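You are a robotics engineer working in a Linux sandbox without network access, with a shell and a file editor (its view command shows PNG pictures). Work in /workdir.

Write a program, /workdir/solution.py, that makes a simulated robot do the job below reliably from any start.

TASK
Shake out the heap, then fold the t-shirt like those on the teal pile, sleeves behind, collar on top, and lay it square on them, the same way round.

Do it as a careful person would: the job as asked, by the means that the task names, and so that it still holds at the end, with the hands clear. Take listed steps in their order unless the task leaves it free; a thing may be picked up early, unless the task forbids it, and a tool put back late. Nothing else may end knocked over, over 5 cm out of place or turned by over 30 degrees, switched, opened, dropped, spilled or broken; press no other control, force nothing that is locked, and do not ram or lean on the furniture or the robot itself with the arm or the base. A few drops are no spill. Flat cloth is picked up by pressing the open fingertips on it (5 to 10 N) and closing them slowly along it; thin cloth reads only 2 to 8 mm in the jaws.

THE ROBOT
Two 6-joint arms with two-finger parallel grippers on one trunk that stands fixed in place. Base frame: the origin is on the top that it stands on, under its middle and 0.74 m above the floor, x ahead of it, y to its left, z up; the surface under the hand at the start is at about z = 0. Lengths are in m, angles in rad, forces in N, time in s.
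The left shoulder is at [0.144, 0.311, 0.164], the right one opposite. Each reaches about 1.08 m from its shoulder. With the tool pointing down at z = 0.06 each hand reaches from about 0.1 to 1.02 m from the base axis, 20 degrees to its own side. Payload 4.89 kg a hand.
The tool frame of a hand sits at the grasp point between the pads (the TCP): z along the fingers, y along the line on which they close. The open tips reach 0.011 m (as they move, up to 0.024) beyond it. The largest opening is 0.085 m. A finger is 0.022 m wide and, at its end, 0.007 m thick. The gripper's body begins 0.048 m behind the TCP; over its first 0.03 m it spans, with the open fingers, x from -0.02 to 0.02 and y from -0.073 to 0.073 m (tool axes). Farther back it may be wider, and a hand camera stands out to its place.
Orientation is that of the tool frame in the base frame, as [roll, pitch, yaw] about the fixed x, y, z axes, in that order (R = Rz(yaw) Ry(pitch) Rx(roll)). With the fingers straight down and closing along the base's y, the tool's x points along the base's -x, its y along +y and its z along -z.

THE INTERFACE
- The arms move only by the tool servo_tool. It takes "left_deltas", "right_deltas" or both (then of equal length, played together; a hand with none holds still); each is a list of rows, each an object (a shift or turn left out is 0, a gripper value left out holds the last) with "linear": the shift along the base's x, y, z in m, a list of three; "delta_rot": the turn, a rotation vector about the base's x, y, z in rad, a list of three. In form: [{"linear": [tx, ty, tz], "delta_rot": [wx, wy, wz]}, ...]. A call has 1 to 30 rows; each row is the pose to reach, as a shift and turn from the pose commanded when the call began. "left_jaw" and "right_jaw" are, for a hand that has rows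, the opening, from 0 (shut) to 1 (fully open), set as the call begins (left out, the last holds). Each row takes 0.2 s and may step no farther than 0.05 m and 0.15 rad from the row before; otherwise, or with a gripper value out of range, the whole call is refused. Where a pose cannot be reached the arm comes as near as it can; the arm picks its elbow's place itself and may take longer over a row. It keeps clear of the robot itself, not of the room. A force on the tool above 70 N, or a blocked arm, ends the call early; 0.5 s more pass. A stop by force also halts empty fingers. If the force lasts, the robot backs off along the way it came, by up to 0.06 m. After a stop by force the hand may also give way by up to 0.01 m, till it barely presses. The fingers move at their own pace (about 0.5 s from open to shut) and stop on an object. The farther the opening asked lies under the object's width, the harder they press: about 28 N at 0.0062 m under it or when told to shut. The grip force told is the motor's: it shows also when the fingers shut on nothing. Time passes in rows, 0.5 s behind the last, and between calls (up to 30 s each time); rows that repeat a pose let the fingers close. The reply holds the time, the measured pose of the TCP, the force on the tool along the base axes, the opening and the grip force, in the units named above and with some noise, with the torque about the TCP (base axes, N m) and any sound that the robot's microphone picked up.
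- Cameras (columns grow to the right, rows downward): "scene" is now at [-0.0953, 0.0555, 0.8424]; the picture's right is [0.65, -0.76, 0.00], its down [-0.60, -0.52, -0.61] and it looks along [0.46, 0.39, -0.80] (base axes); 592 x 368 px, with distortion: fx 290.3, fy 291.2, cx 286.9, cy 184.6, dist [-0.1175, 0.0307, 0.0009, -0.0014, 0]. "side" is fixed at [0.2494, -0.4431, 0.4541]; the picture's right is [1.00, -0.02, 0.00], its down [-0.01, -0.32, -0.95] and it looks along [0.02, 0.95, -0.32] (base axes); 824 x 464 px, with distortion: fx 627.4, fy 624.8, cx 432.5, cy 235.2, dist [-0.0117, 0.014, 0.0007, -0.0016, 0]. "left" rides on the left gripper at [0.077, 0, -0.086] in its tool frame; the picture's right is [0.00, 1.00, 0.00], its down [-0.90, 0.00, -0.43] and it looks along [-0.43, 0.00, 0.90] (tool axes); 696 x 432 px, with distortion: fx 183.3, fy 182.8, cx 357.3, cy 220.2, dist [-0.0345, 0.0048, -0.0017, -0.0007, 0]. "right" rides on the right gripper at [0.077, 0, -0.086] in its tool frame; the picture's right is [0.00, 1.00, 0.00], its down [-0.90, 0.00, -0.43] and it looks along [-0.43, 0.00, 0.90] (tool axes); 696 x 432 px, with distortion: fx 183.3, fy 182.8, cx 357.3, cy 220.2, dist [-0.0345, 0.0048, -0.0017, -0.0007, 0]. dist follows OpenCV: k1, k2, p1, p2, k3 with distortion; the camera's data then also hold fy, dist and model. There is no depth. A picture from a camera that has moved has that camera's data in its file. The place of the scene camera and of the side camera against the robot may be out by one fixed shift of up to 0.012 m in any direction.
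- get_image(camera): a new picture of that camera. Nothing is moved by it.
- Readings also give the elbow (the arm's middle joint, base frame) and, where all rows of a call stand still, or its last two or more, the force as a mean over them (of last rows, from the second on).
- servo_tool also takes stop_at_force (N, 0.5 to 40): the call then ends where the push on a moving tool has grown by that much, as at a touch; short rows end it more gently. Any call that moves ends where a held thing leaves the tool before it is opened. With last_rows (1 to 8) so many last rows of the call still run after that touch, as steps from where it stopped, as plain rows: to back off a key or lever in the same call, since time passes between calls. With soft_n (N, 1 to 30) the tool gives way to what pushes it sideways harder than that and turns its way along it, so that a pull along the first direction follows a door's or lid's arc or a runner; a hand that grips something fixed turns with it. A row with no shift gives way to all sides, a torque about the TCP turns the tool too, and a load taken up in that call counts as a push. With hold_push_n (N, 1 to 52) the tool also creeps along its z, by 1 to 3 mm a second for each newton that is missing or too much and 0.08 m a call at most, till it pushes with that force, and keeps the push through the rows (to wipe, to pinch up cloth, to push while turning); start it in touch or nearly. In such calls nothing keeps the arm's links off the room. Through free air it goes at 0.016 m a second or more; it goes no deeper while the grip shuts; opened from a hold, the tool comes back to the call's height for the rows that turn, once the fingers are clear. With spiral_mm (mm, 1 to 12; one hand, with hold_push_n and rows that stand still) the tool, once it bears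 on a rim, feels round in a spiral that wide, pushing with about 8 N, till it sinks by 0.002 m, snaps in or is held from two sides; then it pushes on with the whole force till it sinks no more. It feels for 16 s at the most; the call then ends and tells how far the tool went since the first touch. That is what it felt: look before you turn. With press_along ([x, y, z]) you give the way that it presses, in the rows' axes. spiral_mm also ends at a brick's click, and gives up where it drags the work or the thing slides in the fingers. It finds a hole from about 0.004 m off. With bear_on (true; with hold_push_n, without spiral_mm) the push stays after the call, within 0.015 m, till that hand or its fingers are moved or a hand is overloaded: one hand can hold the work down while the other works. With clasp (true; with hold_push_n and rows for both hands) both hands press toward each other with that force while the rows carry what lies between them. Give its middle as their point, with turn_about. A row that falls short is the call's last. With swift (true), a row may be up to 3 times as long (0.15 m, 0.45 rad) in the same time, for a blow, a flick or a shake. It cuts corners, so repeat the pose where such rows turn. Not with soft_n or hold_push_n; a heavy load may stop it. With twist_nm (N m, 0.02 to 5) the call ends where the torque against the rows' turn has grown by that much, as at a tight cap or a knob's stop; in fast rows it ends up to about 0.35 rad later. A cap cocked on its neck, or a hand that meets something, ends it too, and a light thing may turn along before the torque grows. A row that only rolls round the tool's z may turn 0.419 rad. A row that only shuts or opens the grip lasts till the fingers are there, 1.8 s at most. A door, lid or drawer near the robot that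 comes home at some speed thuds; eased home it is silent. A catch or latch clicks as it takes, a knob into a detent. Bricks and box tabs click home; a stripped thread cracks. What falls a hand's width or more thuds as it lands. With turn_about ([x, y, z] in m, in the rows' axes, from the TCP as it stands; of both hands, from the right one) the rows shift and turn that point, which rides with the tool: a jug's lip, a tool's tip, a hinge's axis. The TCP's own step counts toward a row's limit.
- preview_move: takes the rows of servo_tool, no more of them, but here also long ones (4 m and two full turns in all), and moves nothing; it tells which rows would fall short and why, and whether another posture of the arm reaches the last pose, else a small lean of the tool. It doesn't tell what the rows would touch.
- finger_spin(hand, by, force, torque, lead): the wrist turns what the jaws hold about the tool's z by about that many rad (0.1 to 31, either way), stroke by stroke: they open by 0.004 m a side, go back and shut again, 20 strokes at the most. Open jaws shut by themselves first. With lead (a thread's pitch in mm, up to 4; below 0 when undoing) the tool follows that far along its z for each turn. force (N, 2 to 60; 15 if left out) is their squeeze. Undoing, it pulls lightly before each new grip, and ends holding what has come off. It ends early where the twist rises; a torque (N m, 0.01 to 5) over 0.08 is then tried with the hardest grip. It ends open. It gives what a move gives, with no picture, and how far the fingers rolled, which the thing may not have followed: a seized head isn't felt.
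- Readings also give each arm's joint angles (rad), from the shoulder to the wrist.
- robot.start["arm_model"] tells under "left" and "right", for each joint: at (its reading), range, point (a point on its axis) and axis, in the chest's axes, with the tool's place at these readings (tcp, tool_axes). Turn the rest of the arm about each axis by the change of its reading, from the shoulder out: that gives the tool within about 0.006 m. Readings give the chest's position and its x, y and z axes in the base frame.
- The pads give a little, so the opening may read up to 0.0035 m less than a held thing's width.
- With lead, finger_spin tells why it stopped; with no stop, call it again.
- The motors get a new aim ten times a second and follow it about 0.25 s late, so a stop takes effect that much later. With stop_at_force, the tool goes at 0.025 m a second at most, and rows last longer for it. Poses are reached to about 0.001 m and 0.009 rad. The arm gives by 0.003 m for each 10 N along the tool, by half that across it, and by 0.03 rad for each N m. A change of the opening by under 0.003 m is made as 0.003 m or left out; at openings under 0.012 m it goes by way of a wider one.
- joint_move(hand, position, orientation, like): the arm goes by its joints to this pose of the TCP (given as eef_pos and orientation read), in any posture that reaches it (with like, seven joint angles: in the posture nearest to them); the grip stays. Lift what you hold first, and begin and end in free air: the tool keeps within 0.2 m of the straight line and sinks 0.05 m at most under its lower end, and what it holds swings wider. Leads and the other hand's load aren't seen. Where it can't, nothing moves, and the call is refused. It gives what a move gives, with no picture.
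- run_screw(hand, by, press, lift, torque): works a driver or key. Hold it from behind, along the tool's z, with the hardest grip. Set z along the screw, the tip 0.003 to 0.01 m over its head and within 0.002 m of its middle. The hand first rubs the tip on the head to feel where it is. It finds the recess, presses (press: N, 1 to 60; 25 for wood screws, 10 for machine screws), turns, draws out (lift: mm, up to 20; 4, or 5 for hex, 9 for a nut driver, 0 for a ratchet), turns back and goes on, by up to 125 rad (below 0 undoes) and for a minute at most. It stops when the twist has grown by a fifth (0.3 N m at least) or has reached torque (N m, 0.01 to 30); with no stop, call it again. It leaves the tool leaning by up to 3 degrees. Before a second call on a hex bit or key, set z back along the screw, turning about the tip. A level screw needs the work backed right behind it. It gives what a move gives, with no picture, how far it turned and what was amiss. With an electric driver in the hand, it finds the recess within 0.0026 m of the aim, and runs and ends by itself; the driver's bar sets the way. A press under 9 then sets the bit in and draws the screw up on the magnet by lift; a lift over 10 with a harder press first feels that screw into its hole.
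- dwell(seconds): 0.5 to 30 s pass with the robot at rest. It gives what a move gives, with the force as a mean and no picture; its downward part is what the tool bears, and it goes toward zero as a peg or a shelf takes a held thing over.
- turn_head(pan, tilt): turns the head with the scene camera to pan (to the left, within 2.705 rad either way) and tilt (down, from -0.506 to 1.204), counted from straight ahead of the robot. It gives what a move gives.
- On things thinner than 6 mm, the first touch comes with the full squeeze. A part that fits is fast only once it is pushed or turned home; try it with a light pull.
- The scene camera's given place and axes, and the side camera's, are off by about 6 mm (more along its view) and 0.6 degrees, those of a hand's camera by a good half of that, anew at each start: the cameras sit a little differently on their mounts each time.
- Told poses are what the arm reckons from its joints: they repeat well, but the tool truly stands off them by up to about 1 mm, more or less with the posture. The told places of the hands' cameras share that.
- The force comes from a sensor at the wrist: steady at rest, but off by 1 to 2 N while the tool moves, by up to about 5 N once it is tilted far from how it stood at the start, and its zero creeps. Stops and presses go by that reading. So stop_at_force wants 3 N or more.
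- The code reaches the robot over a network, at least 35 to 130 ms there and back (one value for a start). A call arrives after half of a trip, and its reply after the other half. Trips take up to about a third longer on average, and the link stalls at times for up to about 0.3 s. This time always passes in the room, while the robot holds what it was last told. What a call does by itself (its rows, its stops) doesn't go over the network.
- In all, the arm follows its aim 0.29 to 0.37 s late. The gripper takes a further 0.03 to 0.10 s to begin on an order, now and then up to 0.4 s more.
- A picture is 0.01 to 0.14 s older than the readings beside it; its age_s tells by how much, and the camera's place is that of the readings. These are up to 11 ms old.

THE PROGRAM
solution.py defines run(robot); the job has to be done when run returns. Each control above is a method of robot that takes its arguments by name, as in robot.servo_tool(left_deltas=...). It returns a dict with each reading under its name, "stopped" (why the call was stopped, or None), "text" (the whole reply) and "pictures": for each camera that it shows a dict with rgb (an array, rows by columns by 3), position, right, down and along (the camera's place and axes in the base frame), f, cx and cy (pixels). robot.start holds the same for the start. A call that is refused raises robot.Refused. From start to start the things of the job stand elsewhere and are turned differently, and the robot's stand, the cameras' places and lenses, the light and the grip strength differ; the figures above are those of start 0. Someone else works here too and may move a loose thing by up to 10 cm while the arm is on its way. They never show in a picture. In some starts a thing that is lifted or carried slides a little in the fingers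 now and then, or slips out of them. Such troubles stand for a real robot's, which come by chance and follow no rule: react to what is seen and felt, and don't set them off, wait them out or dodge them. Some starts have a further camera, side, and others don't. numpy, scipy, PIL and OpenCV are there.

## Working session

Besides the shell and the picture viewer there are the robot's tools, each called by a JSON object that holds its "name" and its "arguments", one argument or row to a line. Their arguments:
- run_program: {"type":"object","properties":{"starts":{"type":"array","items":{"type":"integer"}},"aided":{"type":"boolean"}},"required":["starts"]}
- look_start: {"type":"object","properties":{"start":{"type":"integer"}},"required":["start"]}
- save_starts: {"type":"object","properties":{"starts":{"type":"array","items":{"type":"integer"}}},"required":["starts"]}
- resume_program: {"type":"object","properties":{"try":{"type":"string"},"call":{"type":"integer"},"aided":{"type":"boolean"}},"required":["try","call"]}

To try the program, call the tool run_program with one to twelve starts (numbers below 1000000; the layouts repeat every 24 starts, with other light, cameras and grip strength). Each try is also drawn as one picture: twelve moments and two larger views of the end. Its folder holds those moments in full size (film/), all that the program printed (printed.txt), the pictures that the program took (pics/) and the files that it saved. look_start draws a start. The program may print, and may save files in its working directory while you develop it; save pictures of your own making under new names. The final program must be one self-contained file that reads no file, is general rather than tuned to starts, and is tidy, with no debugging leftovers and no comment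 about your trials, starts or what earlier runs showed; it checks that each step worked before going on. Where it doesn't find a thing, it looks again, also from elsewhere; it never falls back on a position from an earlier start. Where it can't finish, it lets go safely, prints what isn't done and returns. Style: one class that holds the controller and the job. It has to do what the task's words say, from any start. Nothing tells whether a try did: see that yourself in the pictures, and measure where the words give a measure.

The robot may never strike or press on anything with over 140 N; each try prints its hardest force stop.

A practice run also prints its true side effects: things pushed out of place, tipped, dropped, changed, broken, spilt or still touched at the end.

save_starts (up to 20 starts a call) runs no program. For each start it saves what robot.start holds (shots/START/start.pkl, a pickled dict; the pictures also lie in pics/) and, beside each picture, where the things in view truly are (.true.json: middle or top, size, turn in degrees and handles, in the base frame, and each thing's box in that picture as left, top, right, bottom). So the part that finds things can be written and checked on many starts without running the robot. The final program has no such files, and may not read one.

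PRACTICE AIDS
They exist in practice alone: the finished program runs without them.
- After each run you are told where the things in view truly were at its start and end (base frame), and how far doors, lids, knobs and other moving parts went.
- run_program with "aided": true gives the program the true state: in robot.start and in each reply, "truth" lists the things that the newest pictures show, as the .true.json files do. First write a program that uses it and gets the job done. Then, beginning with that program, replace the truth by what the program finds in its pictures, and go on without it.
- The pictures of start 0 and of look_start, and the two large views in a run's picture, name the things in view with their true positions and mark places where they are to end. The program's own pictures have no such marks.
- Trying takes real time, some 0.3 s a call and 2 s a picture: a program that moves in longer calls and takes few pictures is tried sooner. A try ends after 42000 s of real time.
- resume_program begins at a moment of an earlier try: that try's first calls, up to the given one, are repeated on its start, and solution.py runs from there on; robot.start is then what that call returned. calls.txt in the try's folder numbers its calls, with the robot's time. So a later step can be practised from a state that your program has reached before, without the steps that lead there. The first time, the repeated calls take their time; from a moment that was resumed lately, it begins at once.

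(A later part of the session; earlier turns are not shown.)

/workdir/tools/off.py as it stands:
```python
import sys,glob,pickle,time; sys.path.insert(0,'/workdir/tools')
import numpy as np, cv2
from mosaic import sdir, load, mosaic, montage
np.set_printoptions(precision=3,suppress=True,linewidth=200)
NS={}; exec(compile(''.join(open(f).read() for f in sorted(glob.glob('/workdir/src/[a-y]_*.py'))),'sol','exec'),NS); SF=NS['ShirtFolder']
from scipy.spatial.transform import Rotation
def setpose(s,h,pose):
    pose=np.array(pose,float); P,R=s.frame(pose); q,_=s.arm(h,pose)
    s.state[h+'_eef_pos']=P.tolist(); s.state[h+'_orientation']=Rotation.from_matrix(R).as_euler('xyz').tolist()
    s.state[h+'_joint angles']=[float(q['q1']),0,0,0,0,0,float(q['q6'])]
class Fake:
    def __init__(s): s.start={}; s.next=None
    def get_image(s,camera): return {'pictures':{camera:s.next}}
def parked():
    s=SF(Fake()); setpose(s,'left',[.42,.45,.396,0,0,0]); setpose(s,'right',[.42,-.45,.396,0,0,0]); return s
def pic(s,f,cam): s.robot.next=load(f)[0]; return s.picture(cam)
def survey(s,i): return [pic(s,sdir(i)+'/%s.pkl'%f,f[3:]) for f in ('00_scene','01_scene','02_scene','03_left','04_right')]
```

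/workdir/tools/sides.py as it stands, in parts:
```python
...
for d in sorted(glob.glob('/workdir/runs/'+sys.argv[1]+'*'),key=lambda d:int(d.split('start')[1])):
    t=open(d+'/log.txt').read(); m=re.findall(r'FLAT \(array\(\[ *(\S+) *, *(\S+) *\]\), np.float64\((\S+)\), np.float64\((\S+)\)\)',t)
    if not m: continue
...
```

{"name": "run_program", "arguments": {
  "starts": [1128,1131,1133,1134,1136,1137,1138,1141,1144,1145,1146,1151],
  "aided": true
}}

```text
start 1128: the program ran to its end; ended at 333 s after 129 calls; force stops 0; side effects: none; picture: runs/040_start1128/film.png
truly, at the start (base frame, m): snowflake t-shirt middle [0.263, 0.258, 0.032], its own corners (two of the hem, then the upper outer ends) [[0.184, 0.251, 0.001], [0.256, 0.262, 0.001], [0.316, 0.162, 0.001], [0.205, 0.333, 0.001]], the middle of its top edge [0.347, 0.239, 0.005], 21% lying open; mailer leaflet middle [0.569, 0.83, 0.113], turned -90.0 degrees
truly, at the end (base frame, m): snowflake t-shirt middle [0.342, 0.068, 0.005], its own corners (two of the hem, then the upper outer ends) [[0.536, -0.099, 0.016], [0.256, -0.18, 0.012], [0.125, 0.133, 0.006], [0.518, 0.251, 0.007]], the middle of its top edge [0.287, 0.26, 0.002], 93% lying open; folded teal t-shirt middle [0.036, -0.206, 0.031], turned -94.0 degrees; folded teal t-shirt middle [0.043, -0.209, 0.01], turned -95.0 degrees
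practice limit at spread

start 1131: the program ran to its end; ended at 287 s after 96 calls; force stops 0; side effects: none; picture: runs/040_start1131/film.png
truly, at the start (base frame, m): snowflake t-shirt middle [0.278, -0.302, 0.032], its own corners (two of the hem, then the upper outer ends) [[0.353, -0.33, 0.001], [0.283, -0.308, 0.001], [0.273, -0.192, 0.001], [0.297, -0.395, 0.001]], the middle of its top edge [0.211, -0.247, 0.005], 20% lying open; folded teal t-shirt middle [0.386, 0.198, 0.031], turned 82.0 degrees; folded teal t-shirt middle [0.379, 0.205, 0.01], turned 80.0 degrees
truly, at the end (base frame, m): snowflake t-shirt middle [0.323, -0.126, 0.005], its own corners (two of the hem, then the upper outer ends) [[0.067, -0.156, 0.015], [0.197, 0.096, 0.021], [0.504, 0.019, 0.001], [0.347, -0.366, 0.008]], the middle of its top edge [0.504, -0.216, 0.002], 95% lying open
practice limit at spread

start 1133: the program ran to its end; ended at 499 s after 160 calls; force stops 0; side effects: none; picture: runs/040_start1133/film.png
truly, at the start (base frame, m): snowflake t-shirt middle [0.477, -0.385, 0.032], its own corners (two of the hem, then the upper outer ends) [[0.529, -0.324, 0.002], [0.484, -0.382, 0.001], [0.372, -0.351, 0.001], [0.571, -0.399, 0.001]], the middle of its top edge [0.402, -0.429, 0.005], 21% lying open; folded teal t-shirt middle [0.327, 0.027, 0.031], turned 124.0 degrees; folded teal t-shirt middle [0.319, 0.026, 0.01], turned 123.0 degrees
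truly, at the end (base frame, m): snowflake t-shirt middle [0.509, -0.358, 0.006], its own corners (two of the hem, then the upper outer ends) [[0.698, -0.547, 0.002], [0.606, -0.259, 0.015], [0.261, -0.308, 0.018], [0.682, -0.246, 0.001]], the middle of its top edge [0.421, -0.223, 0.002], 60% lying open
practice limit at shake_out

start 1134: the program ran to its end; ended at 391 s after 154 calls; force stops 0; side effects: none; picture: runs/040_start1134/film.png
truly, at the start (base frame, m): snowflake t-shirt middle [0.256, 0.256, 0.032], its own corners (two of the hem, then the upper outer ends) [[0.184, 0.222, 0.001], [0.249, 0.256, 0.001], [0.339, 0.182, 0.001], [0.177, 0.307, 0.001]], the middle of its top edge [0.343, 0.266, 0.005], 20% lying open; mailer leaflet middle [0.569, 0.83, 0.113], turned -90.0 degrees
truly, at the end (base frame, m): snowflake t-shirt middle [0.354, 0.084, 0.005], its own corners (two of the hem, then the upper outer ends) [[0.583, -0.065, 0.014], [0.3, -0.173, 0.009], [0.14, 0.115, 0.001], [0.505, 0.199, 0.006]], the middle of its top edge [0.28, 0.274, 0.002], 92% lying open; folded teal t-shirt middle [0.064, -0.206, 0.031], turned -90.0 degrees; folded teal t-shirt middle [0.071, -0.206, 0.01], turned -92.0 degrees
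practice limit at spread

start 1136: the program ran to its end; ended at 328 s after 141 calls; force stops 0; side effects: none; picture: runs/040_start1136/film.png
truly, at the start (base frame, m): snowflake t-shirt middle [0.211, 0.247, 0.032], its own corners (two of the hem, then the upper outer ends) [[0.139, 0.214, 0.001], [0.204, 0.248, 0.001], [0.293, 0.173, 0.001], [0.132, 0.298, 0.001]], the middle of its top edge [0.298, 0.256, 0.005], 21% lying open
truly, at the end (base frame, m): snowflake t-shirt middle [0.359, 0.027, 0.004], its own corners (two of the hem, then the upper outer ends) [[0.568, -0.145, 0.005], [0.265, -0.231, 0.016], [0.155, 0.08, 0.025], [0.552, 0.188, 0.002]], the middle of its top edge [0.309, 0.222, 0.002], 97% lying open; folded teal t-shirt middle [0.077, -0.198, 0.031], turned -94.0 degrees; folded teal t-shirt middle [0.084, -0.2, 0.01], turned -95.0 degrees
practice limit at spread

start 1137: the program ran to its end; ended at 333 s after 128 calls; force stops 0; side effects: none; picture: runs/040_start1137/film.png
truly, at the start (base frame, m): snowflake t-shirt middle [0.183, -0.235, 0.031], its own corners (two of the hem, then the upper outer ends) [[0.261, -0.229, 0.001], [0.189, -0.238, 0.001], [0.132, -0.136, 0.001], [0.238, -0.311, 0.001]], the middle of its top edge [0.098, -0.212, 0.005], 20% lying open; folded teal t-shirt middle [0.38, 0.118, 0.031], turned 91.0 degrees; folded teal t-shirt middle [0.372, 0.116, 0.01], turned 90.0 degrees
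truly, at the end (base frame, m): snowflake t-shirt middle [0.356, -0.25, 0.004], its own corners (two of the hem, then the upper outer ends) [[0.551, -0.435, 0.016], [0.263, -0.494, 0.013], [0.112, -0.202, 0.018], [0.518, -0.094, 0.01]], the middle of its top edge [0.319, -0.057, 0.002], 94% lying open; folded teal t-shirt middle [0.38, 0.118, 0.031], turned 91.0 degrees; folded teal t-shirt middle [0.372, 0.116, 0.01], turned 90.0 degrees
practice limit at spread

start 1138: the program ran to its end; ended at 162 s after 73 calls; force stops 0; side effects: none; picture: runs/040_start1138/film.png
truly, at the start (base frame, m): snowflake t-shirt middle [0.307, 0.222, 0.032], its own corners (two of the hem, then the upper outer ends) [[0.229, 0.207, 0.001], [0.3, 0.224, 0.001], [0.369, 0.13, 0.001], [0.242, 0.291, 0.001]], the middle of its top edge [0.393, 0.21, 0.005], 21% lying open; mailer leaflet middle [0.619, 0.88, 0.113], turned -90.0 degrees
truly, at the end (base frame, m): snowflake t-shirt middle [0.385, -0.011, 0.004], its own corners (two of the hem, then the upper outer ends) [[0.63, -0.126, 0.011], [0.38, -0.279, 0.014], [0.13, -0.051, 0.016], [0.525, 0.197, 0.014]], the middle of its top edge [0.278, 0.156, 0.002], 97% lying open
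practice limit at spread

start 1141: the program ran to its end; ended at 217 s after 72 calls; force stops 0; side effects: none; picture: runs/040_start1141/film.png
truly, at the start (base frame, m): snowflake t-shirt middle [0.231, -0.241, 0.032], its own corners (two of the hem, then the upper outer ends) [[0.305, -0.27, 0.001], [0.236, -0.247, 0.001], [0.228, -0.131, 0.001], [0.249, -0.334, 0.001]], the middle of its top edge [0.165, -0.185, 0.005], 21% lying open; folded teal t-shirt middle [0.416, 0.19, 0.031], turned 87.0 degrees; folded teal t-shirt middle [0.408, 0.192, 0.01], turned 85.0 degrees
truly, at the end (base frame, m): snowflake t-shirt middle [0.32, -0.131, 0.004], its own corners (two of the hem, then the upper outer ends) [[0.044, -0.156, 0.008], [0.217, 0.107, 0.011], [0.469, -0.016, 0.008], [0.292, -0.382, 0.015]], the middle of its top edge [0.495, -0.228, 0.002], 96% lying open; folded teal t-shirt middle [0.415, 0.191, 0.031], turned 88.0 degrees; folded teal t-shirt middle [0.408, 0.192, 0.01], turned 85.0 degrees
practice limit at spread

start 1144: the program ran to its end; ended at 183 s after 73 calls; force stops 0; side effects: none; picture: runs/040_start1144/film.png
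truly, at the start (base frame, m): snowflake t-shirt middle [0.252, -0.312, 0.032], its own corners (two of the hem, then the upper outer ends) [[0.328, -0.289, 0.001], [0.26, -0.314, 0.001], [0.181, -0.228, 0.001], [0.324, -0.374, 0.001]], the middle of its top edge [0.165, -0.309, 0.005], 20% lying open; folded teal t-shirt middle [0.377, 0.182, 0.031], turned 75.0 degrees; folded teal t-shirt middle [0.371, 0.185, 0.01], turned 74.0 degrees
truly, at the end (base frame, m): snowflake t-shirt middle [0.219, -0.089, 0.006], its own corners (two of the hem, then the upper outer ends) [[0.032, -0.18, 0.032], [0.124, 0.083, 0.006], [0.345, 0.03, 0.001], [0.306, -0.248, 0.017]], the middle of its top edge [0.405, -0.137, 0.005], 79% lying open; folded teal t-shirt middle [0.377, 0.182, 0.031], turned 75.0 degrees; folded teal t-shirt middle [0.371, 0.185, 0.01], turned 74.0 degrees
practice limit at spread

start 1145: the program ran to its end; ended at 352 s after 151 calls; force stops 0; side effects: none; picture: runs/040_start1145/film.png
truly, at the start (base frame, m): snowflake t-shirt middle [0.28, 0.212, 0.032], its own corners (two of the hem, then the upper outer ends) [[0.203, 0.23, 0.001], [0.275, 0.217, 0.001], [0.3, 0.104, 0.001], [0.249, 0.301, 0.001]], the middle of its top edge [0.355, 0.166, 0.005], 21% lying open
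truly, at the end (base frame, m): snowflake t-shirt middle [0.441, 0.115, 0.005], its own corners (two of the hem, then the upper outer ends) [[0.427, 0.362, 0.002], [0.651, 0.182, 0.002], [0.57, -0.104, 0.016], [0.192, 0.185, 0.008]], the middle of its top edge [0.325, -0.04, 0.002], 87% lying open
practice limit at spread

start 1146: the program ran to its end; ended at 486 s after 214 calls; force stops 0; side effects: none; picture: runs/040_start1146/film.png
truly, at the start (base frame, m): snowflake t-shirt middle [0.253, 0.173, 0.032], its own corners (two of the hem, then the upper outer ends) [[0.175, 0.164, 0.001], [0.246, 0.177, 0.001], [0.308, 0.078, 0.001], [0.194, 0.247, 0.001]], the middle of its top edge [0.339, 0.155, 0.005], 21% lying open; mailer leaflet middle [0.569, 0.83, 0.113], turned -90.0 degrees
truly, at the end (base frame, m): snowflake t-shirt middle [0.419, 0.025, 0.008], its own corners (two of the hem, then the upper outer ends) [[0.589, -0.082, 0.03], [0.345, -0.125, 0.011], [0.204, 0.053, 0.006], [0.548, 0.121, 0.001]], the middle of its top edge [0.35, 0.212, 0.012], 74% lying open; folded teal t-shirt middle [0.056, -0.183, 0.031], turned -99.0 degrees; folded teal t-shirt middle [0.063, -0.189, 0.01], turned -100.0 degrees
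practice limit at spread

start 1151: the program ran to its end; ended at 531 s after 153 calls; force stops 0; side effects: none; picture: runs/040_start1151/film.png
truly, at the start (base frame, m): snowflake t-shirt middle [0.26, -0.327, 0.032], its own corners (two of the hem, then the upper outer ends) [[0.337, -0.347, 0.001], [0.266, -0.332, 0.001], [0.243, -0.218, 0.001], [0.29, -0.417, 0.001]], the middle of its top edge [0.187, -0.28, 0.005], 21% lying open; folded teal t-shirt middle [0.354, 0.112, 0.031], turned 102.0 degrees; folded teal t-shirt middle [0.346, 0.103, 0.01], turned 101.0 degrees
truly, at the end (base frame, m): snowflake t-shirt middle [0.244, -0.198, 0.004], its own corners (two of the hem, then the upper outer ends) [[-0.033, -0.175, 0.008], [0.175, 0.045, 0.009], [0.466, -0.102, 0.024], [0.187, -0.447, 0.01]], the middle of its top edge [0.4, -0.322, 0.002], 97% lying open; folded teal t-shirt middle [0.354, 0.112, 0.031], turned 102.0 degrees; folded teal t-shirt middle [0.346, 0.103, 0.01], turned 101.0 degrees
practice limit at turn_over
```

```bash
cd /workdir && for d in runs/040_*; do echo "== $d"; grep -hE "^(STEP (shake|turn|take_off)|HEM|FAIL (shake|turn)|GRIPS|AMISS|PLAN [st])" $d/log.txt | awk '/^HEM/{printf "\n  %s",$0} /^STEP/{printf " > %s %s",$2,$3} /^GRIPS/{printf " %s",$3} /^AMISS/{printf " %s",$0} /^FAIL/{printf " %s",$0} /^PLAN/{printf " c%s",$4}' | sed 's/np.float64//g' | cut -c1-220; echo; done; tools/py tools/seq.py 040 1128,1131,1133,1134,1136,1137 220 9; O=b tools/py tools/seq.py 040 1138,1141,1144,1145,1146,1151 220 9
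```

```text
== runs/040_start1128
 > take_off 28.0
  HEM [-2.382  0.623] print 0.0001 cut 0.00 area 0.030 length 0.164 (0.39, > shake_out 60.6 c2.0 FAIL shake_out 87.5 a move was stopped: stopped in row 1 (right hand): the held thing left the tool; the commanded pose is 
  HEM [0.818 0.481] print 0.0005 cut 0.00 area 0.024 length 0.181 (0.39, > shake_out 97.6 c2.9
  HEM [-1.222  0.876] print 0.0012 cut 0.00 area 0.065 length 0.258 (0.39, > shake_out 139.7 c0.9
  HEM [1.338 0.86 ] print 0.0001 cut 0.00 area 0.103 length 0.379 (0.39, > shake_out 178.7 c1.1
  HEM [1.778 0.971] print 0.0001 cut 0.00 area 0.097 length 0.297 > turn_over 216.0 c2.2
  HEM [0.538 0.997] print 0.0001 cut 0.03 area 0.143 length 0.440 > turn_over 262.9 c2.6
  HEM [2.218 0.996] print 0.0052 cut 0.00 area 0.147 length 0.437 > turn_over 302.5 c1.2
  HEM [-1.302  0.999] print 0.0001 cut 0.01 area 0.138 length 0.434 AMISS ((0.0), (0.22471975672329647))

== runs/040_start1131
 > take_off 26.8
  HEM [0.298 0.625] print 0.0001 cut 0.00 area 0.029 length 0.163 (0.39, > shake_out 58.7 c1.3
  HEM [0.578 0.74 ] print 0.0001 cut 0.00 area 0.039 length 0.200 (0.39, > shake_out 96.0 c1.2
  HEM [-0.262  0.974] print 0.0000 cut 0.00 area 0.087 length 0.311 > turn_over 131.4 c4.2
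  HEM [-1.502  0.988] print 0.0002 cut 0.00 area 0.139 length 0.435 > turn_over 194.2 c7.7
  HEM [-0.302  0.995] print 0.0051 cut 0.00 area 0.140 length 0.432 > turn_over 255.8 c1.3
  HEM [2.698 0.995] print 0.0001 cut 0.00 area 0.140 length 0.439 AMISS ((0.0), (0.2304591725986409))

== runs/040_start1133
 > take_off 25.6
  HEM [1.538 0.622] print 0.0001 cut 0.00 area 0.029 length 0.164 (0.39, > shake_out 57.6 c1.2 FAIL shake_out 100.2 injected
  HEM [2.058 0.808] print 0.0018 cut 0.00 area 0.057 length 0.267 (0.39, > shake_out 111.2 c3.8
  HEM [2.258 0.854] print 0.0002 cut 0.00 area 0.095 length 0.312 (0.39, > shake_out 157.4 c3.3
  HEM [2.138 0.98 ] print 0.0001 cut 0.04 area 0.105 length 0.315 > turn_over 208.8 c3.4
  HEM [0.418 0.998] print 0.0001 cut 0.00 area 0.133 length 0.440 > turn_over 249.2 c2.2
  HEM [-3.062  0.999] print 0.0052 cut 0.00 area 0.145 length 0.439 > turn_over 306.0 c8.3
  HEM [-1.022  0.987] print 0.0001 cut 0.00 area 0.137 length 0.423 > turn_over 364.6 c7.7
  HEM [0.698 0.982] print 0.0051 cut 0.00 area 0.143 length 0.440 (0.39, > shake_out 433.3 c6.0
  HEM [1.378 0.857] print 0.0001 cut 0.00 area 0.088 length 0.311 (0.39,

== runs/040_start1134
 > take_off 29.6
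  HEM [-2.022  0.631] print 0.0001 cut 0.00 area 0.030 length 0.167 (0.39, > shake_out 62.5 c4.2
  HEM [2.018 0.848] print 0.0002 cut 0.00 area 0.091 length 0.345 (0.39, > shake_out 120.6 c1.3
  HEM [0.778 0.763] print 0.0001 cut 0.00 area 0.065 length 0.402 (0.39, > shake_out 163.7 c0.8
  HEM [1.458 0.84 ] print 0.0002 cut 0.00 area 0.065 length 0.315 (0.27, > shake_out 207.7 c0.6
  HEM [-2.742  0.903] print 0.0039 cut 0.00 area 0.101 length 0.373 (0.27, > shake_out 244.5 c0.8
  HEM [3.098 0.923] print 0.0051 cut 0.00 area 0.112 length 0.412 > turn_over 285.8 c1.5
  HEM [0.218 0.988] print 0.0001 cut 0.01 area 0.121 length 0.392 > turn_over 318.3 c2.0
  HEM [2.098 1.002] print 0.0053 cut 0.00 area 0.142 length 0.437 > turn_over 357.2 c1.2
  HEM [-1.182  0.99 ] print 0.0001 cut 0.00 area 0.139 length 0.440 AMISS ((0.0), (0.1963047165293933))

== runs/040_start1136
 > take_off 26.7
  HEM [-2.022  0.625] print 0.0001 cut 0.00 area 0.030 length 0.168 (0.39, > shake_out 57.9 c3.2
  HEM [2.658 0.989] print 0.0022 cut 0.00 area 0.097 length 0.318 > turn_over 100.4 c0.9 FAIL turn_over 119.0 injected
  HEM [1.298 0.74 ] print 0.0017 cut 0.00 area 0.041 length 0.229 (0.39, > shake_out 126.5 c0.8
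  HEM [1.658 0.868] print 0.0001 cut 0.00 area 0.079 length 0.270 (0.39, > shake_out 168.1 c2.0
  HEM [1.738 0.985] print 0.0001 cut 0.00 area 0.099 length 0.304 > turn_over 209.6 c3.7
  HEM [0.778 1.003] print 0.0002 cut 0.00 area 0.142 length 0.438 > turn_over 256.1 c5.0
  HEM [2.378 0.997] print 0.0051 cut 0.00 area 0.144 length 0.434 > turn_over 297.4 c1.3
  HEM [-1.302  0.995] print 0.0001 cut 0.00 area 0.143 length 0.438 AMISS ((0.0), (0.23244226304238608))

== runs/040_start1137
 > take_off 26.5
  HEM [0.738 0.627] print 0.0001 cut 0.00 area 0.030 length 0.173 (0.39, > shake_out 58.7 c2.6
  HEM [0.858 0.989] print 0.0018 cut 0.04 area 0.098 length 0.309 > turn_over 114.2 c2.0 FAIL turn_over 135.4 injected
  HEM [-2.662  0.823] print 0.0002 cut 0.00 area 0.070 length 0.221 (0.39, > shake_out 143.8 c2.1
  HEM [1.178 0.854] print 0.0001 cut 0.01 area 0.087 length 0.323 (0.39, > shake_out 190.9 c2.3
  HEM [1.098 0.991] print 0.0001 cut 0.03 area 0.101 length 0.304 > turn_over 238.7 c4.6
  HEM [2.578 0.994] print 0.0049 cut 0.00 area 0.139 length 0.429 > turn_over 300.4 c4.0
  HEM [-1.342  0.999] print 0.0001 cut 0.00 area 0.142 length 0.435 AMISS ((0.0), (0.24423123428873372))

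== runs/040_start1138
 > take_off 28.4
  HEM [-2.262  0.625] print 0.0001 cut 0.00 area 0.030 length 0.166 (0.39, > shake_out 42.3 c1.9
  HEM [1.938 0.982] print 0.0004 cut 0.00 area 0.090 length 0.283 > turn_over 87.8 c2.9
  HEM [1.018 0.997] print 0.0052 cut 0.04 area 0.136 length 0.417 > turn_over 133.8 c1.9
  HEM [-1.022  0.992] print 0.0001 cut 0.00 area 0.143 length 0.435 AMISS ((0.0), (0.25532496371651514))

== runs/040_start1141
 > take_off 28.4
  HEM [0.298 0.624] print 0.0001 cut 0.00 area 0.030 length 0.175 (0.39, > shake_out 60.4 c2.7
  HEM [-1.542  0.979] print 0.0004 cut 0.00 area 0.077 length 0.268 > turn_over 124.5 c5.7
  HEM [-0.262  1.   ] print 0.0054 cut 0.00 area 0.147 length 0.439 > turn_over 185.6 c1.4
  HEM [2.618 0.987] print 0.0001 cut 0.00 area 0.145 length 0.438 AMISS ((0.0), (0.2133324273938315))

== runs/040_start1144
 > take_off 28.1
  HEM [0.978 0.62 ] print 0.0001 cut 0.00 area 0.030 length 0.178 (0.39, > shake_out 60.3 c3.6 FAIL shake_out 99.1 the left hand fell short of its goal
  HEM [-2.982  0.794] print 0.0002 cut 0.00 area 0.050 length 0.261 (0.39, > shake_out 107.5 c1.3
  HEM [-0.222  0.92 ] print 0.0002 cut 0.00 area 0.084 length 0.316 (0.27, > shake_out 142.3 c1.5
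  HEM [2.778 0.959] print 0.0001 cut 0.11 area 0.116 length 0.386 AMISS ((0.0018839999999999998), (0.21907512871259233))

== runs/040_start1145
 > take_off 27.6
  HEM [-2.702  0.623] print 0.0001 cut 0.00 area 0.030 length 0.166 (0.39, > shake_out 58.7 c0.7 FAIL shake_out 83.5 injected
  HEM [3.138 0.812] print 0.0012 cut 0.00 area 0.039 length 0.168 (0.39, > shake_out 93.7 c0.5
  HEM [2.698 0.868] print 0.0001 cut 0.00 area 0.060 length 0.320 (0.39, > shake_out 126.8 c0.6
  HEM [0.418 0.691] print 0.0003 cut 0.01 area 0.035 length 0.191 (0.39, > shake_out 162.7 c0.2
  HEM [0.698 0.707] print 0.0002 cut 0.00 area 0.039 length 0.209 (0.39, > shake_out 198.0 c0.0
  HEM [-2.782  0.791] print 0.0041 cut 0.00 area 0.074 length 0.335 (0.39, > shake_out 237.0 c0.5
  HEM [-2.622  0.936] print 0.0004 cut 0.00 area 0.089 length 0.306 (0.27, > shake_out 276.9 c0.2
  HEM [0.818 0.986] print 0.0049 cut 0.00 area 0.128 length 0.392 > turn_over 313.9 c6.9
  HEM [0.938 0.954] print 0.0001 cut 0.00 area 0.128 length 0.397 AMISS ((0.0019879999999999997), (0.25026169841978974))

== runs/040_start1146
 > take_off 31.2
  HEM [-2.342  0.628] print 0.0002 cut 0.00 area 0.030 length 0.166 (0.39, > shake_out 63.4 c2.6
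  HEM [2.418 0.992] print 0.0023 cut 0.00 area 0.102 length 0.318 > turn_over 110.6 c1.2
  HEM [-1.142  0.993] print 0.0000 cut 0.00 area 0.136 length 0.440 AMISS ((0.0), (0.2221000182290509)) c2.9 > take_off 251.4 > shake_out 253.0 c3.2 FAIL shake_out 274.6 the right hand fell short of its goal > take_off 2
  HEM [-2.582  0.928] print 0.0036 cut 0.00 area 0.059 length 0.240 (0.27, > shake_out 399.7 c1.3
  HEM [2.938 0.884] print 0.0009 cut 0.00 area 0.060 length 0.316 (0.27, > shake_out 438.1 c2.4
  HEM [-1.342  0.935] print 0.0002 cut 0.00 area 0.110 length 0.384 AMISS ((0.001124), (0.19642508518534874))

== runs/040_start1151
 > take_off 27.8
  HEM [0.418 0.621] print 0.0001 cut 0.00 area 0.030 length 0.174 (0.39, > shake_out 59.9 c2.9
  HEM [1.098 0.987] print 0.0022 cut 0.07 area 0.100 length 0.322 > turn_over 122.2 c4.9
  HEM [2.538 1.   ] print 0.0001 cut 0.00 area 0.143 length 0.434 > turn_over 178.1 c6.5
  HEM [1.458 0.956] print 0.0002 cut 0.00 area 0.072 length 0.370 > turn_over 237.7 c8.9
  HEM [2.578 0.971] print 0.0001 cut 0.01 area 0.139 length 0.438 > turn_over 304.3 c6.8
  HEM [1.498 0.948] print 0.0003 cut 0.00 area 0.084 length 0.413 (0.39, > shake_out 363.4 c2.3
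  HEM [1.338 0.851] print 0.0001 cut 0.00 area 0.086 length 0.311 (0.39, > shake_out 411.6 c2.6
  HEM [1.218 0.988] print 0.0001 cut 0.03 area 0.093 length 0.286 > turn_over 464.9 c5.7
  HEM [2.418 0.999] print 0.0001 cut 0.00 area 0.142 length 0.435
```

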